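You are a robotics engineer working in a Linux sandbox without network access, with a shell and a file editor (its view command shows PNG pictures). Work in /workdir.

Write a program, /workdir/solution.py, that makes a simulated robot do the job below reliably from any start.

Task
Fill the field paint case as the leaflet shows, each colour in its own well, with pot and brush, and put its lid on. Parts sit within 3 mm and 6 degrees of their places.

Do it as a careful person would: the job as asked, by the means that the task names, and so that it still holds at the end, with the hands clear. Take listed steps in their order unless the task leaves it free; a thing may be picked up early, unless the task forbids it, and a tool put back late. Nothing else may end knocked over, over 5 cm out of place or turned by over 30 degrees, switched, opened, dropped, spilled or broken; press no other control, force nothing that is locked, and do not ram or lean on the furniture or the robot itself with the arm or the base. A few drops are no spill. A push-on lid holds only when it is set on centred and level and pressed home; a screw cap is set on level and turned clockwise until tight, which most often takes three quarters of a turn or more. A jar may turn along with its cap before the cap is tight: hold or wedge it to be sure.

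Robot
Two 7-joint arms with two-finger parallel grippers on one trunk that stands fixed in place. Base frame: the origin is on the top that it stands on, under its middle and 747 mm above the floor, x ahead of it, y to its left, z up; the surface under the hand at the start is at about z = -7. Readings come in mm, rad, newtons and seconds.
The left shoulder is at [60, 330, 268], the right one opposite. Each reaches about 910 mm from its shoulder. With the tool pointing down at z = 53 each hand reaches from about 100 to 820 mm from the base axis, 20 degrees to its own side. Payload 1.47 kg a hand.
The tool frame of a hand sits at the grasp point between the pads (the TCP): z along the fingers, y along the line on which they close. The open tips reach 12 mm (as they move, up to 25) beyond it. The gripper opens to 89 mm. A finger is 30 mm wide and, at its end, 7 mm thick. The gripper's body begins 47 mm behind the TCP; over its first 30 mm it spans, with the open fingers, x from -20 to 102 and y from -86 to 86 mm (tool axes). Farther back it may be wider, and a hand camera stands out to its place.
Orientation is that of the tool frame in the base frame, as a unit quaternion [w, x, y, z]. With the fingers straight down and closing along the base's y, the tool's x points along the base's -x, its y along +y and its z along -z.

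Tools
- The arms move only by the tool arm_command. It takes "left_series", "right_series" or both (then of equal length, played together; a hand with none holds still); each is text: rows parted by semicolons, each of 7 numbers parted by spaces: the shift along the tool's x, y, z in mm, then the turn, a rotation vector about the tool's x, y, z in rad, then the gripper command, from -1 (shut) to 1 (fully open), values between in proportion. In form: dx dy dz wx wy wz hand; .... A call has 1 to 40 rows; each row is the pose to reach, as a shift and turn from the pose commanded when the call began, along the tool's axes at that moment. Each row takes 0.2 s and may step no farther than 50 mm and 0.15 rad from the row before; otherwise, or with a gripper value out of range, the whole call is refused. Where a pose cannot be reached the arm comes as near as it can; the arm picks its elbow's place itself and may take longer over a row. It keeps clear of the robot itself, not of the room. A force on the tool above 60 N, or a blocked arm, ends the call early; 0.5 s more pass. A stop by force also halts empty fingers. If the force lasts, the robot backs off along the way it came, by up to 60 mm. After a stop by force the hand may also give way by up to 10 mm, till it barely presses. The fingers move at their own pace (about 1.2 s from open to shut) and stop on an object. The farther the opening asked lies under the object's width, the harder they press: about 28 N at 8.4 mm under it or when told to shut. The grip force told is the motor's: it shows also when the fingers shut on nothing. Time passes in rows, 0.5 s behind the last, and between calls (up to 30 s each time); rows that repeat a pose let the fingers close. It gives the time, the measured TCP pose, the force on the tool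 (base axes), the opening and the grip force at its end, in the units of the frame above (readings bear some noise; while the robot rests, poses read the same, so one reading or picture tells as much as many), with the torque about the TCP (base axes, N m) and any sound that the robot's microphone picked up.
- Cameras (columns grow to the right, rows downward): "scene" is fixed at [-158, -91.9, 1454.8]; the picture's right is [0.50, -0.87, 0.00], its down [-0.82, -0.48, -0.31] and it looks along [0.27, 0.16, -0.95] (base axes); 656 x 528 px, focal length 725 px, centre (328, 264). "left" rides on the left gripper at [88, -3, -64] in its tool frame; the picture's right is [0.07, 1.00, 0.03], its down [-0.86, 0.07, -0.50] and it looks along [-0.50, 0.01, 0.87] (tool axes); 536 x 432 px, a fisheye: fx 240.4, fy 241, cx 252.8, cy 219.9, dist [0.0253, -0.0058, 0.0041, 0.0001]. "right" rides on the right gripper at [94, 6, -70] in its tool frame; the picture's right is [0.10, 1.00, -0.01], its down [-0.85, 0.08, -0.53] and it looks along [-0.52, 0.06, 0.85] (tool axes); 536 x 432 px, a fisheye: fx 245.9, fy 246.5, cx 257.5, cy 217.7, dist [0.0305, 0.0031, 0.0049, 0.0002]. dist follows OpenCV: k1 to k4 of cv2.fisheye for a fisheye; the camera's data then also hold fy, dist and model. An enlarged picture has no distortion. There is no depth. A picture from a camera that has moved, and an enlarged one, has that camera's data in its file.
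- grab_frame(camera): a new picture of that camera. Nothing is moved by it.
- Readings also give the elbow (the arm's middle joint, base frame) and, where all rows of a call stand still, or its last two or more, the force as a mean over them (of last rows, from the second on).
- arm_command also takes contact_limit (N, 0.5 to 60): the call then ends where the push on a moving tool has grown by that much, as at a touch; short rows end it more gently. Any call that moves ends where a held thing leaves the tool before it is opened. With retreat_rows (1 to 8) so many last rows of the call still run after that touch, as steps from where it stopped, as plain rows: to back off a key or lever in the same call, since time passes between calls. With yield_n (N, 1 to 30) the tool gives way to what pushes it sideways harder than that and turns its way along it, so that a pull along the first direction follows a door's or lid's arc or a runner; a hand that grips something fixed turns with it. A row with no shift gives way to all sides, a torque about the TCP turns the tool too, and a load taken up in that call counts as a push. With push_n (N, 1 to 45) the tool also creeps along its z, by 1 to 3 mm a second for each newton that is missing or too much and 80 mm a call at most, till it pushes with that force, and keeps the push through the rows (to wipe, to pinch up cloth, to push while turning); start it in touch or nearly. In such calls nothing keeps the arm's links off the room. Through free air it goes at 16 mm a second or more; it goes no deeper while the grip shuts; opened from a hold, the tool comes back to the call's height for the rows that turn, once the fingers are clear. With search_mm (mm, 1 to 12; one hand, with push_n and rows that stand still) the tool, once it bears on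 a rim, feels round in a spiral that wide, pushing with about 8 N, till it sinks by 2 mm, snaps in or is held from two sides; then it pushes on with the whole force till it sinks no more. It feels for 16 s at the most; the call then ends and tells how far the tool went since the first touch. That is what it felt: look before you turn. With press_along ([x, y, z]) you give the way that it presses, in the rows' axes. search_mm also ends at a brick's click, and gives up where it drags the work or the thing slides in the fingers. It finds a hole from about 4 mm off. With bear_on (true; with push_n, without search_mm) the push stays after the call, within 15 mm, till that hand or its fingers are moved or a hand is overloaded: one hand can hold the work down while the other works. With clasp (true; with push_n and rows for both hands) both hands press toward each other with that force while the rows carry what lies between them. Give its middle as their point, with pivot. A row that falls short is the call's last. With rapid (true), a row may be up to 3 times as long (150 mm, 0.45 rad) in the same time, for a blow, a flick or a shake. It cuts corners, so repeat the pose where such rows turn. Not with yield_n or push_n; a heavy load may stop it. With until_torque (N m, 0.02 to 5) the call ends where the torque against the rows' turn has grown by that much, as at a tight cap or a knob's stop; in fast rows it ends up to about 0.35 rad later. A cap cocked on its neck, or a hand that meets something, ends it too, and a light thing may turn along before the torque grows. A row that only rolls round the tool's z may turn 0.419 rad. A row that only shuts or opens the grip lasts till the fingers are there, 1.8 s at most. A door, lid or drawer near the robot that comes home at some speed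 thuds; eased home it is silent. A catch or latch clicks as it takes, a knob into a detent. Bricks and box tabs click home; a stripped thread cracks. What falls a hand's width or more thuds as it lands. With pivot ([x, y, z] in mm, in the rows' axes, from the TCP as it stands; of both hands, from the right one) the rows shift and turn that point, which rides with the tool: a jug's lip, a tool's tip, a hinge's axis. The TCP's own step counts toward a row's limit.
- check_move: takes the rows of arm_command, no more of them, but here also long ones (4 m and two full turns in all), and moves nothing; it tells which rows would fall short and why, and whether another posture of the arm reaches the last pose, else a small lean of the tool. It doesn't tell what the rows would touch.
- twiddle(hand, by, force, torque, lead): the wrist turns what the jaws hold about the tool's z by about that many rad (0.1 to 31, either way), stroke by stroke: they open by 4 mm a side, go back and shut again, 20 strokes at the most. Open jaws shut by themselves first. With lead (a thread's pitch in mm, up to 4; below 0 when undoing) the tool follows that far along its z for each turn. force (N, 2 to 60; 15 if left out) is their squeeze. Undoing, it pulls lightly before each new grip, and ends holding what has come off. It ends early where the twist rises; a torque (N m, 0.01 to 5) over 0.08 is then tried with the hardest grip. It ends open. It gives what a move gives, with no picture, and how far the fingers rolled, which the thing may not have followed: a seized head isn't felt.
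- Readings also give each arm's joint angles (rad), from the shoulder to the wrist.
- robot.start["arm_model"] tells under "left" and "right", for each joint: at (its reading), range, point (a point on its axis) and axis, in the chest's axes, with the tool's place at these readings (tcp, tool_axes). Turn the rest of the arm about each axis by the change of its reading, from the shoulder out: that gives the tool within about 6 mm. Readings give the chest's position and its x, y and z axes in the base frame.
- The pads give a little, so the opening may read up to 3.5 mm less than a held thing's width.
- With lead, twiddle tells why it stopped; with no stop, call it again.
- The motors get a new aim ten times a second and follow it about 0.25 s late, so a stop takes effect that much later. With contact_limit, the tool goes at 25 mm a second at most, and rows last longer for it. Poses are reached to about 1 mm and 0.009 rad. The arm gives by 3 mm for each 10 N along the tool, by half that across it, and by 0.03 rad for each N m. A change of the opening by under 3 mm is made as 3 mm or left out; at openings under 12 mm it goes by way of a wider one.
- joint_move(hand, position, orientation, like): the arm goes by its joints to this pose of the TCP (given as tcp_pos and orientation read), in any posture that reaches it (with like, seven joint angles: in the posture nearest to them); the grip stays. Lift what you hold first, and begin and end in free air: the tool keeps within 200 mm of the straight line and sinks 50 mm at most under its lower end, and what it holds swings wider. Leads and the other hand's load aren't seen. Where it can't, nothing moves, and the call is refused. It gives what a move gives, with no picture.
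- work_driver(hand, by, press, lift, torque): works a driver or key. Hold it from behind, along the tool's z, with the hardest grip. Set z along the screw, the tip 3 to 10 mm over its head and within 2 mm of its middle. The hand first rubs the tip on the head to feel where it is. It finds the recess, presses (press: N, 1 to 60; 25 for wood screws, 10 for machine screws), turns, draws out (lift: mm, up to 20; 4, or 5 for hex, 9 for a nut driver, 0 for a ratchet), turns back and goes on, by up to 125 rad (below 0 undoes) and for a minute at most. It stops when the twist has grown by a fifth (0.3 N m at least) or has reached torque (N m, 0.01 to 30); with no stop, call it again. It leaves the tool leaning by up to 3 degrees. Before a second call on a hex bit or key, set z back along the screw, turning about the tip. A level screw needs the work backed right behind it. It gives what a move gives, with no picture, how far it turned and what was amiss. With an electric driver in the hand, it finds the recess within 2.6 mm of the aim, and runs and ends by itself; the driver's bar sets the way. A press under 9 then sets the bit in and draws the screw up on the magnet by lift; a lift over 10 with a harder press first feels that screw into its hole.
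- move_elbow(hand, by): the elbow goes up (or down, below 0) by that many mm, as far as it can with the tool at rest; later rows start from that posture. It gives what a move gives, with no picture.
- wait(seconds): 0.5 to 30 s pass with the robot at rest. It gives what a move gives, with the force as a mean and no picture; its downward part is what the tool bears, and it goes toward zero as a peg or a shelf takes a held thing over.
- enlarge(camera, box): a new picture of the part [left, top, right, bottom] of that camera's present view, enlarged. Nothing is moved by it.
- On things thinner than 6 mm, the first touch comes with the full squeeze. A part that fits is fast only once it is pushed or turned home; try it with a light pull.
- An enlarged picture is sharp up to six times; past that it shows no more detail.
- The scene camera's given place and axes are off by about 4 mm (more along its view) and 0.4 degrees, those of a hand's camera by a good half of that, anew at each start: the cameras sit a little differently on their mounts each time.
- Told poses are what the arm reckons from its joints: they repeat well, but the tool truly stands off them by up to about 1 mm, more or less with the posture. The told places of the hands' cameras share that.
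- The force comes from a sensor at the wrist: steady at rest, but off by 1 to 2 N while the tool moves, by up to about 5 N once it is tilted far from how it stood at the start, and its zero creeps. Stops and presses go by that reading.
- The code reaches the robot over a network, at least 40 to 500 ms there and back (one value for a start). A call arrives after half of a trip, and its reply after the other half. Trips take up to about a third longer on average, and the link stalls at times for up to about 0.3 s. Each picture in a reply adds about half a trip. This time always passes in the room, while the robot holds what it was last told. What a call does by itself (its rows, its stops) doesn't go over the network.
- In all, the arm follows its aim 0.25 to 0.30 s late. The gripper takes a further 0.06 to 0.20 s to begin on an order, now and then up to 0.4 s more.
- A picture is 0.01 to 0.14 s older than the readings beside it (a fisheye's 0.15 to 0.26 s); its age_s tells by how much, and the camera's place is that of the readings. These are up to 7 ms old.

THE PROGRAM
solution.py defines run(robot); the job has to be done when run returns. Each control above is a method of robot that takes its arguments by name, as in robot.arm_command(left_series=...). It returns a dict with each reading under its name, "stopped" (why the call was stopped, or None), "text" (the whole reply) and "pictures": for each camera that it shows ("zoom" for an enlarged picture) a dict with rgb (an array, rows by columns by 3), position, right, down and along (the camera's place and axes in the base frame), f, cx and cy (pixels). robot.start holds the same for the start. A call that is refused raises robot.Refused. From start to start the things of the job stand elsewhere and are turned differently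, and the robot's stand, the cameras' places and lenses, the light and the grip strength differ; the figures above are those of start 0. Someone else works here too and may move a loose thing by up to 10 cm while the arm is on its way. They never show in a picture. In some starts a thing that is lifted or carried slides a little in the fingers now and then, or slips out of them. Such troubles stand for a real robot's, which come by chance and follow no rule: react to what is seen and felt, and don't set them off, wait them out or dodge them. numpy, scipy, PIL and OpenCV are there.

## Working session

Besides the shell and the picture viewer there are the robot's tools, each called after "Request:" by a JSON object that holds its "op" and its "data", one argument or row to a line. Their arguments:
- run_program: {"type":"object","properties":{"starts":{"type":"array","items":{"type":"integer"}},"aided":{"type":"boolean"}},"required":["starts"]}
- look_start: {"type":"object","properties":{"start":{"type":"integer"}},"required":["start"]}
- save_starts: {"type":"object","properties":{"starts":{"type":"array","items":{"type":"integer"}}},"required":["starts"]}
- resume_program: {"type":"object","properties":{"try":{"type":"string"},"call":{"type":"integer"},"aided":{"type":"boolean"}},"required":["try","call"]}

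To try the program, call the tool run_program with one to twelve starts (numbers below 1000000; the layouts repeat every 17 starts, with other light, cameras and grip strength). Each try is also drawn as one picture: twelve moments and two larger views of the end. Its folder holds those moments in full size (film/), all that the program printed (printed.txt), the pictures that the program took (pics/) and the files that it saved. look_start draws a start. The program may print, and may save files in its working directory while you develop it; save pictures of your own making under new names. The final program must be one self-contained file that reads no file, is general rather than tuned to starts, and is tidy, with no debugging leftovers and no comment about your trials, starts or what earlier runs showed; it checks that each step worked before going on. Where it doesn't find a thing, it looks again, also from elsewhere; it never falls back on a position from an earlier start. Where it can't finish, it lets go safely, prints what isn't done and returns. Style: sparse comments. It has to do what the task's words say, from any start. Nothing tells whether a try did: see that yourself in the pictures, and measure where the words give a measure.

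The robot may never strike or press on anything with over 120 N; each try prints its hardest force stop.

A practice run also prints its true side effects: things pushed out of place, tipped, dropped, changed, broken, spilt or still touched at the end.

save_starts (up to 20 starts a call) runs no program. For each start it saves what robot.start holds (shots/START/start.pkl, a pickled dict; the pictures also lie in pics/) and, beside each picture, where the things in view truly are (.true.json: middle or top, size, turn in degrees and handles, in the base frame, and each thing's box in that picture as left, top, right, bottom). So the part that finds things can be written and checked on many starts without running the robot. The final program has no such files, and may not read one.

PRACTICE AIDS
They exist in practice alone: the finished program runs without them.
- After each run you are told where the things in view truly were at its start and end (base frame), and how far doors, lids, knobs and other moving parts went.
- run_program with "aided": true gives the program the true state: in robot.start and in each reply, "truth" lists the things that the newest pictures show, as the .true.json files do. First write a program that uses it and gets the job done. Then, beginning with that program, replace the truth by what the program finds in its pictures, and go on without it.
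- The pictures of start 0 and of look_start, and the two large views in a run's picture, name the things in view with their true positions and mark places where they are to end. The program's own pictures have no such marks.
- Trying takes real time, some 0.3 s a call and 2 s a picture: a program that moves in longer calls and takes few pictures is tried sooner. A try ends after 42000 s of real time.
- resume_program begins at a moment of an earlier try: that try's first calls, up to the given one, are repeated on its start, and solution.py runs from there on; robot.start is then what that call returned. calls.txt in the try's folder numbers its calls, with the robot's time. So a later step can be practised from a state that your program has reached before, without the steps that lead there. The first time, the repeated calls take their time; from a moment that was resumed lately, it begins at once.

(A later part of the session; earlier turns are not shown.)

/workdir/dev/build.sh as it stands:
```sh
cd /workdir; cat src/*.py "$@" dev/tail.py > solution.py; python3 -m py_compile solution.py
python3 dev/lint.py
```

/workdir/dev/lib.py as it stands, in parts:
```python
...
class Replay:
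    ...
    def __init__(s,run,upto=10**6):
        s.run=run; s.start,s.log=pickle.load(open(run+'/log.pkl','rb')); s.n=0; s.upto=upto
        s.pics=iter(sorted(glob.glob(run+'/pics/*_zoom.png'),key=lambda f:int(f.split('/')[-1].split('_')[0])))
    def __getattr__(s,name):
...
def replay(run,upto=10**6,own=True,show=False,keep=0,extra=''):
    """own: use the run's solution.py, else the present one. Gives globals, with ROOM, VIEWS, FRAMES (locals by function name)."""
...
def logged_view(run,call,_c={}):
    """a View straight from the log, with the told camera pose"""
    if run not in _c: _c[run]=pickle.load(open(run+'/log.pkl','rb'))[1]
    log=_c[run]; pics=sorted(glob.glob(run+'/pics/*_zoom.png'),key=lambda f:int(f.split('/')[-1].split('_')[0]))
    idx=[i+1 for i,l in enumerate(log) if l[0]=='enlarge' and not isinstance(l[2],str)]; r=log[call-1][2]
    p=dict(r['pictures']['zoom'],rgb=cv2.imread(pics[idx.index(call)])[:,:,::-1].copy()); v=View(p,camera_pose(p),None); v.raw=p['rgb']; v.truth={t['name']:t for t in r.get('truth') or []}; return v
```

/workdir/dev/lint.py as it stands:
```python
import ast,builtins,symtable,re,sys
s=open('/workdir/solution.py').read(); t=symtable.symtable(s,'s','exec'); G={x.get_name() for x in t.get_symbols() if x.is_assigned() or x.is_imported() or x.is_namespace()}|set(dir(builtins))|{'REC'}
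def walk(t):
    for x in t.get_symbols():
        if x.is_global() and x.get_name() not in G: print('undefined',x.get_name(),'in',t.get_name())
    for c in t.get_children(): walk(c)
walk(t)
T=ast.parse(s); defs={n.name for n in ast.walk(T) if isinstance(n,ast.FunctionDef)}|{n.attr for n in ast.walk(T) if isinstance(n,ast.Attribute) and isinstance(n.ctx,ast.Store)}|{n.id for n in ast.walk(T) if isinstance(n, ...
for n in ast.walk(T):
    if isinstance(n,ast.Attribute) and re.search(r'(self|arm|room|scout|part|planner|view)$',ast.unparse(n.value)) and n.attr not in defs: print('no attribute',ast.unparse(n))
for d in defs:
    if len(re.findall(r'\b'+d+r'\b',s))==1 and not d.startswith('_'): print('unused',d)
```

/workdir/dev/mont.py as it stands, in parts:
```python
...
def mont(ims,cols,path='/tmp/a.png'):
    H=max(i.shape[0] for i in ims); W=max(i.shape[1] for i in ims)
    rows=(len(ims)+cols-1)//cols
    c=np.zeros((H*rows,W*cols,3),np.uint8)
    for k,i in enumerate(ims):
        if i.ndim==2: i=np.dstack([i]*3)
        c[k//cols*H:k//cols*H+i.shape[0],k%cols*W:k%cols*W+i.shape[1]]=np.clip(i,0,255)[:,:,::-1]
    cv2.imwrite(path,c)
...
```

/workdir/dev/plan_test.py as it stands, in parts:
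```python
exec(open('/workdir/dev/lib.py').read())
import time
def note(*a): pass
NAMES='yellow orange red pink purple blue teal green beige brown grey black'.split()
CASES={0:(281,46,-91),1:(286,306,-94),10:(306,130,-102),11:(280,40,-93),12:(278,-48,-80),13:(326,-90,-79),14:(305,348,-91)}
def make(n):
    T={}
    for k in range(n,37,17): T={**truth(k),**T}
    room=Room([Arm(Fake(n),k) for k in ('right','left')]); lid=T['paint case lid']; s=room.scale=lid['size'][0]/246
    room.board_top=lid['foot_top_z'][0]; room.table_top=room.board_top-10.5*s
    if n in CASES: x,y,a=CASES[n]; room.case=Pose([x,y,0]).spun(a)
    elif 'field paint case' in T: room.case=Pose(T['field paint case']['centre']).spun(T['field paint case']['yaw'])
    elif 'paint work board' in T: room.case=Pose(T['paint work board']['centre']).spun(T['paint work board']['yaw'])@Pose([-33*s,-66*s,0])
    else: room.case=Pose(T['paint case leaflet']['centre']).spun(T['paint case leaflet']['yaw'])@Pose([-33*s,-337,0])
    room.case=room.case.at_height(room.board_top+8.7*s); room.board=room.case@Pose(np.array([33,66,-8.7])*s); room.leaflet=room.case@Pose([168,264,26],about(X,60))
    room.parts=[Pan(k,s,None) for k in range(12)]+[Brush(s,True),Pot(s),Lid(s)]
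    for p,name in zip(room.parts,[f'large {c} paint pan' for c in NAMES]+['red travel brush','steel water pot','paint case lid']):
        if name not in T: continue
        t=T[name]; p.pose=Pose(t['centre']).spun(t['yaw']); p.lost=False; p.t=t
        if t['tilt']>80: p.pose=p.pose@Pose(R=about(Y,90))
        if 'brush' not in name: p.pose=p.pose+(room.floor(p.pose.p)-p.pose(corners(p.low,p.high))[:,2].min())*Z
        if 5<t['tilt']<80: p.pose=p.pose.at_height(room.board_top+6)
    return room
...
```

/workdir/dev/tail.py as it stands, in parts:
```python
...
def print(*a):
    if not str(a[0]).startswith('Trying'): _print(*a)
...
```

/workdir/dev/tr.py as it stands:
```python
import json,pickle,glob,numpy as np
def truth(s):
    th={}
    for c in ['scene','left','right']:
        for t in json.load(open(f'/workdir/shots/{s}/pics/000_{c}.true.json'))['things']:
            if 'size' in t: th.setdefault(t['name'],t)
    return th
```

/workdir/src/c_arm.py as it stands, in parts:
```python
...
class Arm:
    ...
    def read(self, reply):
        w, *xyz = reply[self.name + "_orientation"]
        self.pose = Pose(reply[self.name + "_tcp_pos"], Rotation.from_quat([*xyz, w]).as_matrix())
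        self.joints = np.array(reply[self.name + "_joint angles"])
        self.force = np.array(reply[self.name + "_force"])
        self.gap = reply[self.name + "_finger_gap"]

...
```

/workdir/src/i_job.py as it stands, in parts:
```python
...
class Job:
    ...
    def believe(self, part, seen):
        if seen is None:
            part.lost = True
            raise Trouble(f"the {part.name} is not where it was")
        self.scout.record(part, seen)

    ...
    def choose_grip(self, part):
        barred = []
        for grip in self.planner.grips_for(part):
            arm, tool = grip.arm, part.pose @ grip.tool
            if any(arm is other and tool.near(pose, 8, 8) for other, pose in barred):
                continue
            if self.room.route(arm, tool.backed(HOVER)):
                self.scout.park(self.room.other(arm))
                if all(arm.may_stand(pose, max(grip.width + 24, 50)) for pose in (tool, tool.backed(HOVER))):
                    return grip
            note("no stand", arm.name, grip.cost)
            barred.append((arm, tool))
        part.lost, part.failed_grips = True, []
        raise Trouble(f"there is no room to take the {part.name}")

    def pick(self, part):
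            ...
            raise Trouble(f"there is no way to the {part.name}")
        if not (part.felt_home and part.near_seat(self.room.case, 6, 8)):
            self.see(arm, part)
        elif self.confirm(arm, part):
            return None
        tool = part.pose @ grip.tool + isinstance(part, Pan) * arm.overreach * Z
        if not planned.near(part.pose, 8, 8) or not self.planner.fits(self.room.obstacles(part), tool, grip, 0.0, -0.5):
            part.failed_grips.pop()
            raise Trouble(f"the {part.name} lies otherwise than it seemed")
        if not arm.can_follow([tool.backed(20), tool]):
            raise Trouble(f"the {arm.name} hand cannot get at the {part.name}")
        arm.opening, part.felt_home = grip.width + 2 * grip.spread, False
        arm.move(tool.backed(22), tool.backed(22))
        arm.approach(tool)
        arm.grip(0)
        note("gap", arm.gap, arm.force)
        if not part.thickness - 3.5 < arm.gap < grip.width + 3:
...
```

Request:
{"op": "run_program", "data": {
  "starts": [3,5,8,12],
  "aided": true
}}

```text
start 3: the program ran to its end; ended at 7326 s after 5448 calls; force stops 0; side effects: large pan yellow was dropped, not set down; picture: runs/028_start3/film.png
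truly, at the start (base frame, mm): large yellow paint pan middle [233.0, -176.0, 10.0], turned -52.0 degrees; large orange paint pan middle [299.0, 305.0, 10.0], turned 5.0 degrees; large red paint pan middle [109.0, 70.0, 0.0], turned 79.0 degrees; large pink paint pan middle [206.0, 263.0, 10.0], turned -130.0 degrees; large purple paint pan middle [115.0, -179.0, 0.0], turned 153.0 degrees; large blue paint pan middle [250.0, 332.0, 10.0], turned 104.0 degrees; large teal paint pan middle [225.0, 183.0, 10.0], turned -78.0 degrees; large green paint pan middle [230.0, -300.0, 0.0], turned 165.0 degrees; large beige paint pan middle [299.0, -181.0, 10.0], turned 10.0 degrees; large brown paint pan middle [169.0, 366.0, 0.0], turned 101.0 degrees; large grey paint pan middle [159.0, 30.0, 0.0], turned 7.0 degrees; large black paint pan middle [376.0, -329.0, 10.0], turned 121.0 degrees; steel water pot middle [354.0, 240.0, 14.0], turned 51.0 degrees; red travel brush middle [402.0, 131.0, 16.0], turned -80.0 degrees; paint case lid middle [476.0, -249.0, 19.0], turned -80.0 degrees; teal t-shirt middle [283.0, 577.0, 24.0], its own corners (two of the hem, then the upper outer ends) [[202.0, 584.0, -5.0], [277.0, 547.0, -2.0], [286.0, 491.0, -5.0], [213.0, 655.0, -5.0]], the middle of its top edge [384.0, 570.0, 3.0], 18% lying open
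truly, at the end (base frame, mm): large yellow paint pan middle [343.0, 38.0, 19.0], turned 101.0 degrees; large orange paint pan middle [319.0, 83.0, 15.0], turned -79.0 degrees; large red paint pan middle [324.0, 57.0, 15.0], turned -79.0 degrees; large pink paint pan middle [243.0, 217.0, 10.0], turned 72.0 degrees; large purple paint pan middle [335.0, 4.0, 15.0], turned -79.0 degrees; large blue paint pan middle [340.0, -23.0, 15.0], turned 101.0 degrees; large teal paint pan middle [265.0, 99.0, 15.0], turned -79.0 degrees; large green paint pan middle [270.0, 73.0, 15.0], turned -79.0 degrees; large beige paint pan middle [320.0, -77.0, 15.0], turned 13.0 degrees; large brown paint pan middle [280.0, 20.0, 15.0], turned -79.0 degrees; large grey paint pan middle [285.0, -6.0, 15.0], turned -79.0 degrees; large black paint pan middle [290.0, -32.0, 15.0], turned -79.0 degrees; steel water pot middle [312.0, -179.0, 14.0], turned 114.0 degrees; red travel brush middle [236.0, 24.0, 15.0], turned -79.0 degrees; paint case lid middle [476.0, -249.0, 19.0], turned -80.0 degrees; teal t-shirt middle [283.0, 577.0, 24.0], its own corners (two of the hem, then the upper outer ends) [[202.0, 584.0, -5.0], [277.0, 547.0, -2.0], [286.0, 491.0, -5.0], [213.0, 655.0, -5.0]], the middle of its top edge [384.0, 570.0, 3.0], 18% lying open
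Leaving the pan 1 for now: the pan 1 is nowhere to be seen
Leaving the pan 1 for now: the pan 1 is nowhere to be seen
Leaving the pan 1 for now: the pan 1 is nowhere to be seen
Leaving the pan 1 for now: the pan 1 is nowhere to be seen
Leaving the pan 9 for now: the pan 9 is nowhere to be seen
Not done. Not in place: pan 1, pan 4, pan 9, pot, lid
real 7693 s, cpu 1305 s, 331 MB

start 5: the program ran to its end; ended at 3030 s after 3126 calls; force stops 0; side effects: none; picture: runs/028_start5/film.png
truly, at the start (base frame, mm): large yellow paint pan middle [264.0, 305.0, 11.0], turned -152.0 degrees; large orange paint pan middle [297.0, 218.0, 11.0], turned -67.0 degrees; large red paint pan middle [117.0, 101.0, 0.0], turned 67.0 degrees; large pink paint pan middle [198.0, -206.0, 0.0], turned 164.0 degrees; large purple paint pan middle [348.0, 212.0, 11.0], turned 167.0 degrees; large blue paint pan middle [163.0, 179.0, 0.0], turned 122.0 degrees; large teal paint pan middle [318.0, -373.0, 11.0], turned 41.0 degrees; large green paint pan middle [103.0, -229.0, 0.0], turned 116.0 degrees; large beige paint pan middle [191.0, -117.0, 0.0], turned 173.0 degrees; large brown paint pan middle [178.0, 251.0, 11.0], turned -153.0 degrees; large grey paint pan middle [336.0, -231.0, 11.0], turned -111.0 degrees; large black paint pan middle [336.0, -275.0, 11.0], turned -98.0 degrees; steel water pot middle [387.0, 311.0, 15.0], turned 26.0 degrees; red travel brush middle [426.0, 118.0, 14.0], turned 111.0 degrees; paint case lid middle [463.0, -286.0, 20.0], turned 103.0 degrees; paint work board middle [369.0, -42.0, 5.0], turned -83.0 degrees
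truly, at the end (base frame, mm): large yellow paint pan middle [332.0, 92.0, 16.0], turned -83.0 degrees; large orange paint pan middle [336.0, 65.0, 16.0], turned -83.0 degrees; large red paint pan middle [339.0, 38.0, 16.0], turned 97.0 degrees; large pink paint pan middle [348.0, 21.0, 24.0], turned 82.0 degrees; large purple paint pan middle [345.0, -15.0, 16.0], turned 97.0 degrees; large blue paint pan middle [349.0, -42.0, 16.0], turned 97.0 degrees; large teal paint pan middle [282.0, 85.0, 16.0], turned 97.0 degrees; large green paint pan middle [285.0, 58.0, 16.0], turned -83.0 degrees; large beige paint pan middle [289.0, 32.0, 16.0], turned -83.0 degrees; large brown paint pan middle [292.0, 5.0, 16.0], turned -84.0 degrees; large grey paint pan middle [295.0, -21.0, 16.0], turned -83.0 degrees; large black paint pan middle [299.0, -55.0, 19.0], turned -12.0 degrees; steel water pot middle [329.0, -95.0, 20.0], turned -30.0 degrees; red travel brush middle [248.0, 14.0, 16.0], turned -83.0 degrees; paint case lid middle [463.0, -286.0, 20.0], turned 103.0 degrees; teal t-shirt middle [325.0, 557.0, 24.0], its own corners (two of the hem, then the upper outer ends) [[246.0, 568.0, -4.0], [318.0, 527.0, -1.0], [323.0, 471.0, -5.0], [260.0, 639.0, -5.0]], the middle of its top edge [426.0, 544.0, 3.0], 18% lying open
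Leaving the pan 12 for now: the pan 12 is nowhere to be seen
Leaving the pan 12 for now: the pan 12 is nowhere to be seen
Leaving the pan 12 for now: the pan 12 is nowhere to be seen
Leaving the pan 12 for now: the pan 12 is nowhere to be seen
Not done. Not in place: pan 4, pan 12, lid
real 2942 s, cpu 268 s, 278 MB

start 8: the program ran to its end; ended at 7032 s after 5920 calls; force stops 0; side effects: none; picture: runs/028_start8/film.png
truly, at the start (base frame, mm): large yellow paint pan middle [169.0, 200.0, 1.0], turned 5.0 degrees; large orange paint pan middle [207.0, 142.0, 1.0], turned -131.0 degrees; large red paint pan middle [448.0, 385.0, 11.0], turned 105.0 degrees; large pink paint pan middle [309.0, 310.0, 11.0], turned 75.0 degrees; large purple paint pan middle [179.0, 13.0, 1.0], turned 177.0 degrees; large blue paint pan middle [394.0, 353.0, 11.0], turned -106.0 degrees; large teal paint pan middle [210.0, -182.0, 11.0], turned -95.0 degrees; large green paint pan middle [85.0, -21.0, 1.0], turned -162.0 degrees; large beige paint pan middle [135.0, -31.0, 1.0], turned -154.0 degrees; large brown paint pan middle [212.0, -280.0, 11.0], turned -110.0 degrees; large grey paint pan middle [302.0, 258.0, 11.0], turned 1.0 degrees; large black paint pan middle [207.0, 316.0, 1.0], turned 122.0 degrees; steel water pot middle [496.0, 349.0, 15.0], turned 107.0 degrees; red travel brush middle [471.0, 148.0, 16.0], turned 77.0 degrees; paint case lid middle [377.0, -257.0, 20.0], turned 78.0 degrees; paint work board middle [374.0, 28.0, 5.0], turned -103.0 degrees
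truly, at the end (base frame, mm): large yellow paint pan middle [381.0, 162.0, 16.0], turned -103.0 degrees; large orange paint pan middle [375.0, 136.0, 16.0], turned -103.0 degrees; large red paint pan middle [369.0, 110.0, 16.0], turned 77.0 degrees; large pink paint pan middle [363.0, 84.0, 16.0], turned -103.0 degrees; large purple paint pan middle [356.0, 58.0, 16.0], turned 77.0 degrees; large blue paint pan middle [399.0, 133.0, 24.0], turned 139.0 degrees; large teal paint pan middle [332.0, 174.0, 16.0], turned -103.0 degrees; large green paint pan middle [326.0, 148.0, 16.0], turned -103.0 degrees; large beige paint pan middle [320.0, 122.0, 16.0], turned 77.0 degrees; large brown paint pan middle [314.0, 96.0, 16.0], turned 76.0 degrees; large grey paint pan middle [308.0, 70.0, 16.0], turned -103.0 degrees; large black paint pan middle [302.0, 44.0, 16.0], turned -103.0 degrees; steel water pot middle [423.0, 41.0, 24.0], turned 53.0 degrees; red travel brush middle [277.0, 118.0, 15.0], turned -103.0 degrees; paint case lid middle [377.0, -257.0, 20.0], turned 78.0 degrees; folded teal t-shirt middle [297.0, 776.0, 26.0], turned -102.0 degrees
Leaving the pot for now: the pot is nowhere to be seen
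Leaving the pot for now: the pot is nowhere to be seen
Leaving the pot for now: the pot is nowhere to be seen
Leaving the pot for now: the pot is nowhere to be seen
Not done. Not in place: pan 6, pot, lid
real 6130 s, cpu 444 s, 323 MB

start 12: the program ran to its end; ended at 3620 s after 3476 calls; force stops 0; side effects: none; picture: runs/028_start12/film.png
truly, at the start (base frame, mm): large yellow paint pan middle [304.0, -396.0, 7.0], turned -125.0 degrees; large orange paint pan middle [187.0, -324.0, -4.0], turned -153.0 degrees; large red paint pan middle [319.0, 166.0, 7.0], turned -106.0 degrees; large pink paint pan middle [166.0, 269.0, 7.0], turned 140.0 degrees; large purple paint pan middle [257.0, -340.0, 7.0], turned 121.0 degrees; large blue paint pan middle [104.0, 58.0, -4.0], turned -11.0 degrees; large teal paint pan middle [273.0, -280.0, 7.0], turned 44.0 degrees; large green paint pan middle [173.0, 198.0, 7.0], turned 1.0 degrees; large beige paint pan middle [168.0, -146.0, -4.0], turned -175.0 degrees; large brown paint pan middle [275.0, -225.0, 7.0], turned 88.0 degrees; large grey paint pan middle [255.0, 137.0, 7.0], turned 66.0 degrees; large black paint pan middle [294.0, 255.0, 7.0], turned 47.0 degrees; steel water pot middle [389.0, 177.0, 11.0], turned 98.0 degrees; red travel brush middle [388.0, 75.0, 12.0], turned -80.0 degrees; paint case lid middle [439.0, -308.0, 15.0], turned 110.0 degrees; paint work board middle [347.0, -69.0, 1.0], turned -80.0 degrees
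truly, at the end (base frame, mm): large yellow paint pan middle [287.0, 46.0, 11.0], turned -75.0 degrees; large orange paint pan middle [294.0, 21.0, 11.0], turned -75.0 degrees; large red paint pan middle [300.0, -4.0, 11.0], turned 105.0 degrees; large pink paint pan middle [307.0, -29.0, 11.0], turned -75.0 degrees; large purple paint pan middle [313.0, -54.0, 11.0], turned 105.0 degrees; large blue paint pan middle [320.0, -79.0, 11.0], turned -75.0 degrees; large teal paint pan middle [240.0, 34.0, 11.0], turned 105.0 degrees; large green paint pan middle [246.0, 9.0, 11.0], turned 105.0 degrees; large beige paint pan middle [253.0, -17.0, 11.0], turned 105.0 degrees; large brown paint pan middle [260.0, -42.0, 11.0], turned 105.0 degrees; large grey paint pan middle [215.0, -37.0, 15.0], turned 91.0 degrees; large black paint pan middle [295.0, 49.0, 23.0], turned -1.0 degrees; steel water pot middle [308.0, -133.0, 15.0], turned 115.0 degrees; red travel brush middle [234.0, 139.0, 6.0], turned -48.0 degrees; paint case lid middle [439.0, -308.0, 15.0], turned 110.0 degrees; teal t-shirt middle [270.0, 527.0, 21.0], its own corners (two of the hem, then the upper outer ends) [[190.0, 534.0, -8.0], [265.0, 497.0, -5.0], [273.0, 441.0, -8.0], [201.0, 605.0, -8.0]], the middle of its top edge [372.0, 520.0, 0.0], 18% lying open
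Leaving the pan 11 for now: the pan 11 is nowhere to be seen
Leaving the pan 12 for now: the pan 12 is nowhere to be seen
Leaving the pan 1 for now: the pan 1 is nowhere to be seen
Leaving the pan 11 for now: the pan 11 is nowhere to be seen
Leaving the pan 12 for now: the pan 12 is nowhere to be seen
Leaving the pan 1 for now: the pan 1 is nowhere to be seen
Leaving the pan 11 for now: the pan 11 is nowhere to be seen
Leaving the pan 12 for now: the pan 12 is nowhere to be seen
Leaving the pan 1 for now: the pan 1 is nowhere to be seen
Leaving the pan 11 for now: the pan 11 is nowhere to be seen
Leaving the pan 12 for now: the pan 12 is nowhere to be seen
Not done. Not in place: pan 1, pan 11, pan 12, brush, lid
real 3559 s, cpu 177 s, 273 MB
```

```bash
cd /workdir; sh dev/build.sh; for s in 3 5 8 12; do echo == $s; grep "FORCED\|TROUBLE\|SEATED" runs/028_start$s/notes.txt | grep -v "forced drop" | sed 's/ t[0-9]* / /; s/\[.*//; s/TROUBLE //; s/there is no room to take the/noroom/; s/is not where it was/gone/; s/FORCED //; s/the //g; s/lies otherwise than it seemed/other/; s/SEATED/OK/; s/pan /p/' | awk '{k=$0; sub(/^#[0-9]* /,"",k); if(k!=last) printf "%s; ", $0; last=k}' | cut -c1-1500; echo; done; ls runs/028_start3/film | tail -3
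```

```text
== 3
#172 DROP p1 ; #343 DROP p2 ; #391 OK p2 ; #409 DROP p3 ; #446 left hand met something; #464 OK p3 ; #487 DROP p4 ; #528 right hand met something; #583 right hand fell short; #589 right hand met something; #737 OK p5 ; #771 OK p6 ; #792 DROP p7 ; #832 OK p7 ; #867 OK p8 ; #885 DROP p9 ; #923 p9 gone; #1501 DROP p10 ; #1545 OK p10 ; #1563 DROP p11 ; #1645 OK p11 ; #1665 DROP p12 ; #1713 OK p12 ; #1745 DROP brush ; #1793 OK brush ; #1811 DROP pot ; #1847 pot gone; #1870 noroom pot; #1899 pot gone; #1992 noroom pot; #2021 pot gone; #2068 left hand met something; #2141 right hand met something; #2160 pot did not go in; #2765 noroom p9; #2812 p9 gone; #3361 right hand met something; #3869 stopped in row 8 (left hand): held thing left tool; commanded pose is now measured one; #4062 noroom p9; #4115 p9 gone; #4216 noroom p9; #4258 p9 gone; #4666 right hand met something; #5096 noroom p9; #5100 right hand fell short; #5272 right hand met something; #5397 left hand met something; #5406 pot did not go in; #5413 left hand met something; 

== 5
#186 OK p1 ; #220 OK p2 ; #255 OK p3 ; #276 DROP p4 ; #308 noroom p4; #938 DROP p5 ; #986 OK p5 ; #1006 DROP p6 ; #1051 OK p6 ; #1085 OK p7 ; #1157 OK p8 ; #1189 OK p9 ; #1213 DROP p10 ; #1259 OK p10 ; #1277 DROP p11 ; #1324 OK p11 ; #1344 DROP p12 ; #1370 noroom p12; #1556 OK brush ; #1574 DROP pot ; #1620 OK pot ; #1641 noroom p4; #2001 noroom p12; #2166 noroom p4; 

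== 8
#189 OK p1 ; #207 DROP p2 ; #284 OK p2 ; #318 OK p3 ; #336 DROP p4 ; #351 noroom p4; #452 OK p4 ; #470 DROP p5 ; #521 OK p5 ; #539 DROP p6 ; #615 noroom p6; #1534 DROP p7 ; #1607 OK p7 ; #1668 OK p8 ; #1686 DROP p9 ; #1761 OK p9 ; #1781 DROP p10 ; #1801 noroom p10; #2011 left hand met something; #2174 DROP p12 ; #2198 p12 other; #2425 OK brush ; #2443 DROP pot ; #2476 pot gone; #2736 OK p5 ; #2736 noroom p6; #2774 p6 gone; #2852 noroom p6; #3552 noroom p10; #3678 OK p10 ; #3712 OK p11 ; #3804 OK p12 ; #3958 noroom p6; #5178 p6 gone; #5257 noroom p6; #5663 p6 gone; #5685 noroom p6; 

== 12
#171 DROP p1 ; #253 OK p1 ; #319 OK p2 ; #353 OK p3 ; #371 right hand fell short; #393 OK p4 ; #431 OK p5 ; #463 OK p6 ; #498 OK p7 ; #532 OK p8 ; #567 OK p9 ; #602 OK p10 ; #623 DROP p11 ; #788 DROP p12 ; #874 p12 gone; #1286 DROP brush ; #1340 left hand met something; #1452 DROP pot ; #1500 OK pot ; #1517 noroom p1; #1557 p1 gone; #2027 left hand met something; #2320 noroom p11; #2363 p11 gone; #2703 left hand met something; #2975 noroom p11; #3016 p11 gone; #3198 p12 gone; #3371 left hand met something; 

09_5079s.png
10_6925s.png
11_7326s.png
```

```bash
cd /workdir && cat dev/mont.py; cat > /tmp/t.py <<'E'
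exec(open('/workdir/dev/lib.py').read())
import re
ims=[]
for s in (3,5,8,12):
    run=f'runs/028_start{s}'; L=open(run+'/notes.txt').read().splitlines()
    k=[i for i,l in enumerate(L) if ' inspect ' in l][0]
    c=int([l for l in L[:k] if ' case ' in l][-1].split()[0][1:])
    v=logged_view(run,c); im=v.raw.copy(); cv2.putText(im,f'{s} #{c}',(5,25),0,0.8,(255,255,0),2); ims.append(im)
mont(ims,2)
E
python3 /tmp/t.py; grep -B3 "STOP.*left the tool" runs/0[12][0-7689]_*/notes.txt | grep "STOP\|grip" | cut -c6-95 | sed 's/notes.txt//; s/stopped in//' | tail -32
```

```text
import cv2,numpy as np,pickle,sys
def mont(ims,cols,path='/tmp/a.png'):
    H=max(i.shape[0] for i in ims); W=max(i.shape[1] for i in ims)
    rows=(len(ims)+cols-1)//cols
    c=np.zeros((H*rows,W*cols,3),np.uint8)
    for k,i in enumerate(ims):
        if i.ndim==2: i=np.dstack([i]*3)
        c[k//cols*H:k//cols*H+i.shape[0],k%cols*W:k%cols*W+i.shape[1]]=np.clip(i,0,255)[:,:,::-1]
    cv2.imwrite(path,c)
if __name__=='__main__':
    o=pickle.load(open(sys.argv[1]+'/z.pkl','rb'))
    mont([o[n]['rgb'] for n in (sys.argv[3:] or o)],int(sys.argv[2]))
018_start13/-#140 t196 grip pan 1 left 4.77 32.13 8.00 [   0.     0.   -23.2   -0
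018_start13/:#152 t213 STOP  row 6 (left hand): the held thing left the
018_start13/-#187 t262 grip pan 2 right 6.16 32.13 8.00 [   2.     0.   -23.2   -
018_start13/:#199 t278 STOP  row 5 (right hand): the held thing left th
019_start1/:#387 t471 STOP  row 16 (left hand): the held thing left the
021_start1/-#412 t606 grip lid left 6.54 15.41 8.00 [  0.   0. -29.   0.   0. -90
021_start1/:#423 t619 STOP  row 4 (left hand): the held thing left the 
024_start15/-#209 t251 grip pan 3 left 5.32 33.52 8.00 [  2.    0.  -22.9   0.   
024_start15/:#224 t272 STOP  row 11 (left hand): the held thing left th
024_start15/:#376 t452 STOP  row 19 (left hand): the held thing left th
024_start15/-#918 t1199 grip lid right 6.18 15.79 8.00 [  0.   0. -29.   0.   0. 
024_start15/:#929 t1224 STOP  row 4 (right hand): the held thing left t
024_start16/:#418 t460 STOP  row 5 (right hand): the held thing left th
026_start26/:#223 t230 STOP  row 4 (left hand): the held thing left the
026_start26/-#678 t829 grip pan 12 left 4.78 31.95 8.00 [  -2.    -0.   -23.3   -
026_start26/:#694 t848 STOP  row 8 (left hand): the held thing left the
026_start27/-#154 t136 grip pan 1 right 8.20 33.36 8.00 [  0.    0.  -22.9   0.  
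026_start27/:#168 t152 STOP  row 6 (right hand): the held thing left th
026_start31/-#268 t299 grip pan 4 left 12.49 31.95 8.00 [   0.     0.   -23.3   -
026_start31/:#284 t318 STOP  row 3 (left hand): the held thing left the
026_start32/-#367 t441 grip pan 4 left 8.90 33.51 8.00 [   0.     0.   -22.9   -0
026_start32/:#379 t460 STOP  row 4 (left hand): the held thing left the
027_start35/-#692 t752 grip pot left 5.60 38.49 8.00 [  0.    0.  -20.3   0.    0
027_start35/:#708 t771 STOP  row 9 (left hand): the held thing left the
028_start3/:#3869 t5322 STOP  row 8 (left hand): the held thing left th
```

View /tmp/a.png

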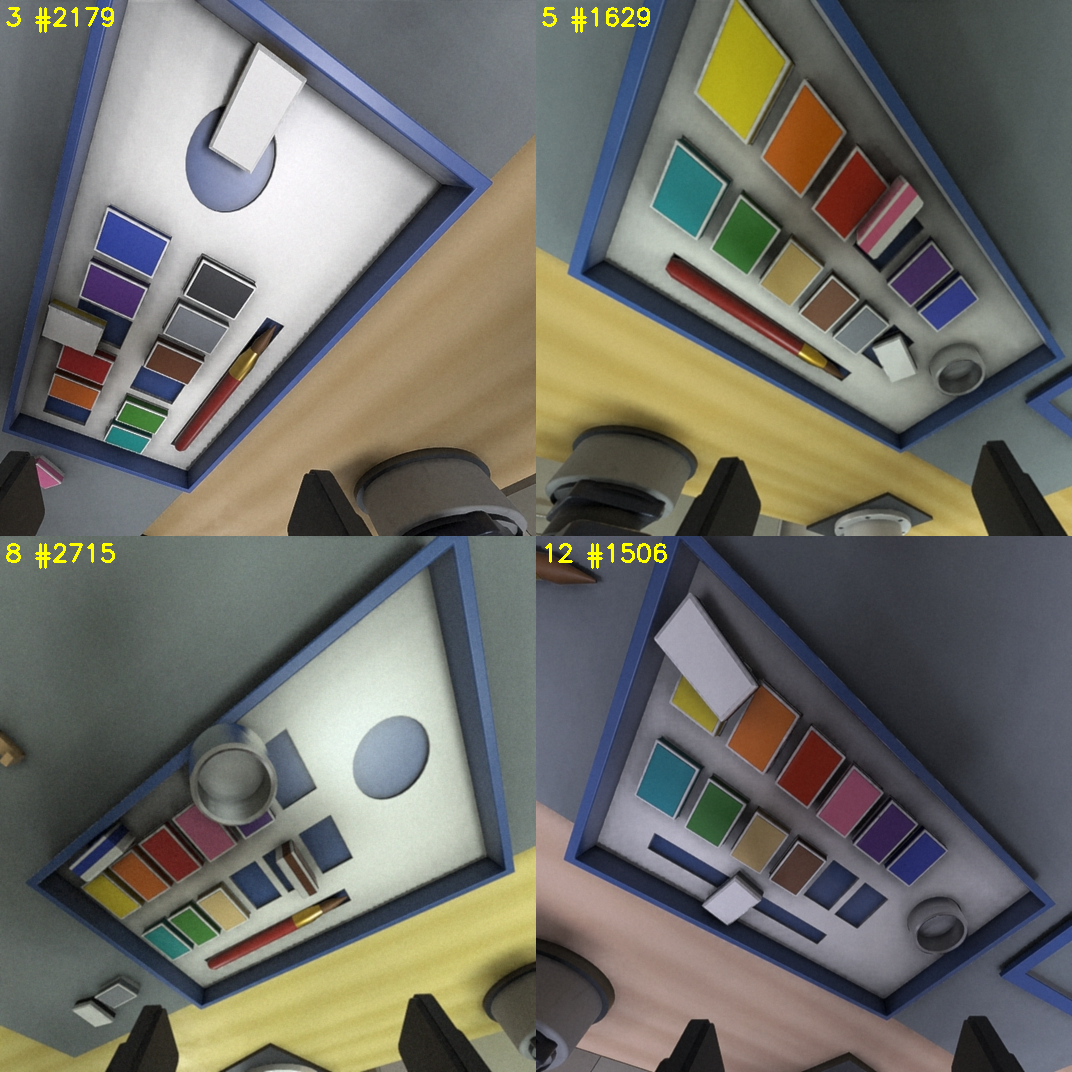

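```bash
cd /workdir && sed -n 1,105p src/e_find.py
```

```text
# ---------------------------------------------------------------- finding things

def directions(vectors, signed):
    """Where the sign of an edge is open, the angles are doubled."""
    x, y = vectors[..., 0], vectors[..., 1]
    return vectors if signed else np.stack([x * x - y * y, 2 * x * y], -1)


def plan_slopes(views, outline, z, low, high, cell):
    """Directions of the feature's slopes on a map of the level z, from all these views."""
    xs, ys = np.meshgrid(np.arange(low[0], high[0], cell), np.arange(low[1], high[1], cell))
    places = np.dstack([xs, ys, np.full_like(xs, z)])
    total, count = np.zeros((*xs.shape, 2), np.float32), np.zeros(xs.shape, np.float32)
    for view in views:
        pixels = view.project(places)
        shown = cv2.erode(view.shows(pixels).astype(np.uint8), np.ones((5, 5)))
        if not shown.any():
            continue
        blur = 0.6 * cell * np.median(view.density(places[shown > 0]))
        level = sample(cv2.GaussianBlur(getattr(view, outline.feature), (0, 0), blur), pixels)
        slopes = np.dstack([cv2.Sobel(level, -1, 1, 0), cv2.Sobel(level, -1, 0, 1)]) / 4
        slopes /= np.hypot(norm(slopes), outline.contrast)[..., None]
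        total += directions(slopes, outline.signed) * shown[..., None]
        count += shown
    return total / np.maximum(count, 1)[..., None]


def likely_places(views, outline, z, low, high, cell, yaws, count=4):
    """Level poses within these bounds at which the outline agrees best with the pictures."""
    points, _, rise = outline.visible(1e4 * Z)
    half = int(norm(points[:, :2]).max() / cell) + 2
    slopes = plan_slopes(views, outline, z + np.median(points[:, 2]),
                         np.subtract(low[:2], half * cell), np.add(high[:2], (half + 1) * cell), cell)
    best, best_yaw = -np.inf, 0.0
    for yaw in yaws:
        R = about(Z, yaw)
        at = np.round(points @ R.T / cell).astype(int) + half
        stamp = np.zeros((2 * half + 1, 2 * half + 1, 2), np.float32)
        np.add.at(stamp, (at[:, 1], at[:, 0]), directions((rise @ R.T)[:, :2], outline.signed))
        score = cv2.matchTemplate(slopes, stamp, cv2.TM_CCORR)
        best, best_yaw = np.maximum(best, score), np.where(score > best, yaw, best_yaw)
    for _ in range(count):
        row, column = np.unravel_index(best.argmax(), best.shape)
        yield Pose([low[0] + column * cell, low[1] + row * cell, z], about(Z, best_yaw[row, column]))
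        cv2.circle(best, (int(column), int(row)), int(14 / cell), -1e6, -1)


def best_of(fits):
    return max(fits, key=lambda fit: fit[1], default=(None, 0.0))


def four_corners(contour):
    hull = cv2.convexHull(contour).astype(np.float32)
    if len(hull) < 4:
        return None
    quad = cv2.approxPolyN(hull, 4).reshape(-1, 2)
    return quad if cv2.contourArea(contour) > 0.72 * cv2.contourArea(quad) else None


def even_patches(view, z):
    """Corners of the evenly coloured patches that could be a face of a pan."""
    density = view.density(view.on_level(np.array(view.hidden.shape[::-1]) / 2, z))
    blur = max(0.3, 0.25 * density)
    tone = np.log(cv2.GaussianBlur(view.rgb, (0, 0), blur) + 50)
    slope = np.hypot(cv2.Sobel(tone, -1, 1, 0), cv2.Sobel(tone, -1, 0, 1)).max(2) * np.hypot(1, blur) / 8
    for limit in (0.045, 0.02):
        count, labels, boxes, middles = cv2.connectedComponentsWithStats(np.uint8(slope < limit), connectivity=4)
        areas = boxes[:, 4] / view.density(view.on_level(middles, z)) ** 2
        for label in np.flatnonzero((areas > 25) & (areas < 1200) & (np.arange(count) > 0)):
            patch = cv2.dilate(np.uint8(labels == label), np.ones((3, 3)), iterations=int(1.5 + blur))
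            quad = four_corners(cv2.findContours(patch, cv2.RETR_EXTERNAL, cv2.CHAIN_APPROX_SIMPLE)[0][0])
            if quad is not None and view.shows(quad).all():
                yield quad


def pan_guesses(view, quad, floor, scale):
    """Poses of a pan on about this floor that would show such a patch."""
    half = np.array(PAN_SIZE) * scale / 2
    flat = view.on_level(quad, floor + 2 * half[2])
    sides = sorted([flat[1] - flat[0] + flat[2] - flat[3], flat[2] - flat[1] + flat[3] - flat[0]], key=norm)
    short, long = norm(np.array(sides)) / 2 / scale
    if not 13 < long < 48:
        return
    face = Pose(flat.mean(0), about(Z, bearing(sides[1]) - 90))
    if 14 < short < 24 and 25 < long < 36:
        yield face + -half[2] * Z
        yield face @ Pose(-half[2] * Z, about(Y, 180))
    if short < 9:
        rise, R = (half[0], about(Y, 90)) if long > 27 else (half[1], about(Y, 90) @ about(Z, 90))
        band = Pose(view.on_level(quad, floor + 2 * rise).mean(0), face.R)
        for spin in (0, 180):
            yield band.spun(spin) @ Pose(-rise * Z, R) @ Pose(-(BAND_LOW + BAND_HIGH) / 2 * Z)
    if 6 < short < 34:
        cake = np.array([[1, 1, 0], [1, -1, 0], [-1, -1, 0], [-1, 1, 0]]) * [*CAKE_SIZE, 0] * scale / 2
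        clockwise = quad if cv2.contourArea(quad, True) > 0 else quad[::-1]
        for first in (0, 1):
            image = (np.roll(clockwise, first, 0) - view.centre) / view.f
            for spin in cv2.solvePnPGeneric(cake, image, np.eye(3), None, flags=cv2.SOLVEPNP_IPPE)[1]:
                guess = Pose(face.p, view.camera.R @ turn(spin))
                misfit = norm(view.project(guess(cake)) - np.roll(clockwise, first, 0)).max()
                if misfit < 3 * view.density(face.p):
                    yield guess.backed(PAN_RIM * scale)


def pan_colour(view, pose, scale):
```

```bash
cd /workdir && p(){ awk -v a=$2 -v b=$3 '{n=substr($1,2)+0; if(n>=a&&n<=b) print}' runs/028_start$1/notes.txt | grep -v " case \|CHECK\|forced" | sed 's/  */ /g' | cut -c1-120 | head -$4; echo; }; p 3 172 260 9; p 12 623 700 9; p 12 788 880 12; p 5 1344 1420 9; p 3 885 960 9
```

```text
#172 t184 FORCED DROP pan 1 [310.39 47.04 95.8 ]
#184 t200 exam pan 1 [514.69 74.04 15.51] 0.47 85.71 [ 0.3 -58.1 -10. 10.6 -5.3 1.5]
#185 t200 exam pan 1 [321.77 41.33 15.16] 0.55 179.69 [ -17.2 -35. -3.2 -153.6 -86.1 -1.2]
#190 t205 exam pan 1 [281.27 -7.39 12.24] 0.55 179.15 [ 2.6 48.6 17.8 -141.5 -0.1 42. ]
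#195 t210 exam pan 1 [331.75 2.43 13.43] 0.55 179.63 [ 21.1 8.7 -19.6 1.3 -149.3 -44.9]
#196 t210 exam pan 1 [319.95 39.27 10.42] 0.67 169.50 [ -0.4 0.5 -1.8 7.4 168.8 18.6]
#197 t210 exam pan 1 [379.99 -31.39 16.04] 0.37 92.50 [ 0.1 -0. 0.3 0.1 -1.3 -0.3]
#198 t210 exam pan 1 [515.72 130.15 22.48] 0.47 92.65 [ -1.9 -11.3 31.3 6.7 4.1 -92.1]
#199 t210 exam pan 1 [195.65 37.22 21.1 ] 0.65 0.87 [ -5.4 -19.7 31.6 -61.3 62.8 57.5]

#623 t678 FORCED DROP pan 11 [278.47 -25.98 77.62]
#635 t692 exam pan 11 [310.84 13.82 10.53] 0.37 88.57 [ 2.4 0. 60.6 179.6 1.1 -5.3]
#636 t692 exam pan 11 [319.35 -34.73 11.41] 0.48 178.24 [ 4.6 -47.5 13.8 123.7 -0.7 130. ]
#637 t692 exam pan 11 [323.75 -57.75 12.78] 0.41 3.73 [ -3.5 47.5 -15.5 2.7 -60.3 1.2]
#646 t701 exam pan 11 [ 545.92 -178.49 10.69] 0.43 100.38 [ -2.4 -2. 9.3 169.7 7.4 53.4]
#666 t728 exam pan 11 [265.1 -13.98 23.76] 0.43 10.94 [ 40.9 -7.4 -2.7 -13.2 -111.4 -136. ]
#673 t738 exam pan 11 [ 422.17 -410.75 7.14] 0.45 178.33 [ 0.2 0. -0. -1.2 -0.1 0.1]

#788 t863 FORCED DROP pan 12 [330.28 54.68 92.12]
#797 t872 exam pan 12 [307.57 39.15 10.77] 0.00 91.05 [0. 0. 0. 0. 0. 0.]
#798 t872 exam pan 12 [257.28 -13.37 18.57] 0.48 92.94 [-0. 0.1 0. 0.6 -0.3 0.2]
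#799 t872 exam pan 12 [276.15 -4.41 9.56] 0.52 179.19 [ 52.1 -13.2 2.2 -1.9 162.8 -75.2]
#800 t872 exam pan 12 [307.65 80. 11.05] 0.34 116.44 [-0.2 32.4 47. 88. 20.5 22. ]
#805 t877 exam pan 12 [275.61 -5.18 9.91] 0.52 179.87 [ 49.6 -19.2 -2.6 134.7 -4.7 -6. ]
#810 t882 exam pan 12 [276.47 -4.95 10.18] 0.58 133.68 [-66.3 3.4 -6.4 123.8 -25.7 -57.1]
#824 t900 exam pan 12 [264.77 -13.94 24.37] 0.43 11.01 [ 40.8 -8.1 -2.6 -78.9 10. 2.6]
#849 t928 exam pan 12 [ 422.1 -410.75 6.72] 0.45 178.49 [ 0.1 0. -0. -0.1 -0. -0.4]
#859 t936 exam pan 12 [332.79 59.98 18.32] 0.68 90.97 [-1.7 0.5 0.2 -0.7 0.6 -3. ]
#866 t946 exam pan 12 [331.36 59.52 19.24] 0.47 99.10 [-3.2 -0. -5.8 9.1 -1.5 0.6]
#870 t951 exam pan 12 [331.36 59.52 19.24] 0.23 76.18 [-37.7 -15.8 -7.4 -30.6 92.1 22.3]

#1344 t1354 FORCED DROP pan 12 [ 328.32 -116.61 78.86]
#1353 t1362 exam pan 12 [348.07 22.89 21.12] 0.70 91.65 [-2.4 -0.2 -0.6 -0.1 -0.5 -0.1]
#1362 t1370 exam pan 12 [298.83 -54.69 17.38] 0.63 166.57 [ -1.6 1.2 -3.9 0. 171.9 -0.8]
#1366 t1375 exam pan 12 [296.96 -53.93 13.46] 0.55 177.89 [ -0.2 5. 2.2 7.1 17.9 -174.2]
#1370 t1378 exam pan 12 [296.96 -53.93 13.46] 0.76 170.40 [ 5.2 2.9 0.8 3.9 -0.3 2. ]
#1370 t1378 TROUBLE there is no room to take the pan 12
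#1376 t1385 exam pan 12 [293.54 -11. 16.92] 0.43 100.78 [ 3.9 -65.9 -11.7 -89. 25.3 17.5]
#1381 t1390 exam pan 12 [287.18 43.62 15.97] 0.00 89.18 [0. 0. 0. 0. 0. 0.]
#1382 t1390 exam pan 12 [294.53 -10.46 17.05] 0.28 3.39 [ 25.2 -0.2 37.1 58.5 -45.4 -96.8]

#885 t1000 FORCED DROP pan 9 [303.68 -53.86 85.19]
#894 t1009 exam pan 9 [321.19 64.18 17.38] 0.30 30.15 [-15.4 0.9 -42.9 0.2 -35.9 0.1]
#895 t1009 exam pan 9 [339.66 37.14 10.16] 0.48 124.73 [ -0.3 -6.6 6.9 127.3 -5.9 10.9]
#896 t1009 exam pan 9 [325.94 -86.57 17.82] 0.55 176.59 [ 5.2 0.2 -6.7 -2.4 153.8 19.6]
#901 t1015 exam pan 9 [328.56 -87.61 12.89] 0.55 178.42 [ -0.9 0.7 -4.4 3.4 -170.7 16.6]
#902 t1015 exam pan 9 [366.04 9.45 14.28] 0.39 85.33 [ -0.2 37.7 -3.4 -0.3 -13.8 1.4]
#903 t1015 exam pan 9 [342.29 37.97 12.72] 0.35 24.38 [ 0.2 0.1 1.7 1.8 0.1 -0.4]
#908 t1020 exam pan 9 [337.21 38.34 12.79] 0.67 163.28 [-0.4 0.2 0.9 -2.4 3.3 -1.2]
#915 t1032 exam pan 9 [336.9 38.49 11.89] 0.42 157.40 [-0.6 -1. -0.9 -1.1 6.1 -3.3]
```

```bash
cd /workdir && sed -n 105,135p src/e_find.py; cat > dev/mkset.py <<'E'
# dataset of pictures that show fallen parts: /tmp/set_RUN.pkl
exec(open('/workdir/dev/lib.py').read())
NAMES='yellow orange red pink purple blue teal green beige brown grey black'.split()
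for run in sys.argv[1:]:
    L=open(run+'/notes.txt').read().splitlines()
    n=int([l for l in L if ' grip ' in l][0].split()[0][1:])
    G=replay(run,n,keep=10**6); room=G['ROOM']
    st,log=pickle.load(open(run+'/log.pkl','rb'))
    pics=iter(sorted(glob.glob(run+'/pics/*_zoom.png'),key=lambda f:int(f.split('/')[-1].split('_')[0])))
    P=lambda p:(p.p,p.R)
    out=dict(case=P(room.case),board=P(room.board),leaflet=P(room.leaflet),scale=room.scale,tops=(room.board_top,room.table_top),clutter=room.clutter,
             colours=[p.colour for p in room.parts[:12]],mounts={a.name:(P(a.mount),P(a.told_mount)) for a in room.arms},start=st,shots=[])
    gap={'left':88,'right':88}; known={}
    for i,(name,k,r) in enumerate(log):
        if isinstance(r,str): continue
        for a in gap: gap[a]=r.get(a+'_finger_gap',gap[a])
        now={t['name']:t for t in r.get('truth') or []}; known.update(now)
        if name=='enlarge':
            f=next(pics); tr={}
            for j,c in enumerate([f'large {c} paint pan' for c in NAMES]+['red travel brush','steel water pot','paint case lid']):
                if c in known: tr[j]=(known[c]['middle'],c in now)
            if i>n: out['shots'].append(dict(call=i+1,file=f,arm=k['camera'],gap=gap[k['camera']],pic=r['pictures']['zoom'],truth=tr))
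    pickle.dump(out,open('/workdir/dev/set_%s.pkl'%run.split('/')[-1],'wb')); print(run,len(out['shots']))
print(known['steel water pot'])
E
timeout 570 python3 dev/mkset.py runs/028_start{3,5,8,12}
```

```text
def pan_colour(view, pose, scale):
    """The paint's colour as a share of the pan's own white, or None where too little shows."""
    look = unit(pose.inv(view.camera.p))
    if look[2] > 0.45:
        paint = grid(np.linspace(-7, 7, 5), np.linspace(-12, 12, 7), [PAN_RIM + 0.5])
        rim = rectangle(np.add(CAKE_SIZE, 1.15), step=2)
        white = [point + PAN_RIM * Z for point, out in rim if out @ look > -0.45]
    else:
        side = [point for point, out in rectangle(PAN_SIZE[:2], step=2, trim=3) if out @ look > 0.3]
        paint, white = [p + 1.3 * Z for p in side], [p - 3.2 * Z for p in side]
    if not len(white):
        return None
    paint, white = (view.colours(pose(np.multiply(points, scale))) for points in (paint, white))
    if min(len(paint), len(white)) < 5:
        return None
    return np.median(paint, 0) / np.maximum(np.median(white, 0), 1)


def colour_gaps(first, second):
    """Squared differences between two lists of colours, each trait in units of its scatter.

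    Gloss and shade leave the hue alone when it is taken in linear light.
    """
    def traits(colours):
        light = np.power(colours, 2.2)
        tint = light - light.mean(1, keepdims=True)
        return unit(tint), norm(tint) + 1e-3, np.min(colours, 1)

    (hue, strength, paleness), (other_hue, other_strength, other_paleness) = traits(first), traits(second)
    hue_scatter = 0.07 + 1e-3 / np.minimum(strength[:, None], other_strength) ** 2
    return ((norm(hue[:, None] - other_hue) / hue_scatter) ** 2
endTraceback (most recent call last):
  File "/workdir/dev/mkset.py", line 21, in <module>
    if c in known: tr[j]=(known[c]['middle'],c in now)
                          ~~~~~~~~^^^^^^^^^^
KeyError: 'middle'
```

```bash
cd /workdir && python3 - <<'E'
import pickle
st,log=pickle.load(open('runs/028_start12/log.pkl','rb'))
for t in log[1505][2]['truth']:
    if 'black' in t['name'] or 'grey' in t['name'] or 'case' in t['name']: print(t)
E
```

```text
{'name': 'large grey paint pan', 'centre': [213.0, -33.0, 15.0], 'size': [20.0, 32.0, 12.0], 'yaw': 92.0, 'tilt': 180, 'foot_top_z': [9.0, 21.0]}
{'name': 'large black paint pan', 'centre': [295.0, 49.0, 23.0], 'size': [20.0, 32.0, 12.0], 'yaw': -1.0, 'tilt': 180, 'foot_top_z': [17.0, 29.0]}
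{'name': 'paint case lid', 'centre': [439.0, -308.0, 15.0], 'size': [241.0, 152.0, 29.0], 'yaw': 110.0, 'tilt': 0, 'foot_top_z': [1.0, 30.0]}
{'name': 'field paint case', 'centre': [273.0, -56.0, 14.0], 'size': [241.0, 152.0, 26.0], 'yaw': -75.0, 'tilt': 0, 'foot_top_z': [1.0, 27.0]}
```

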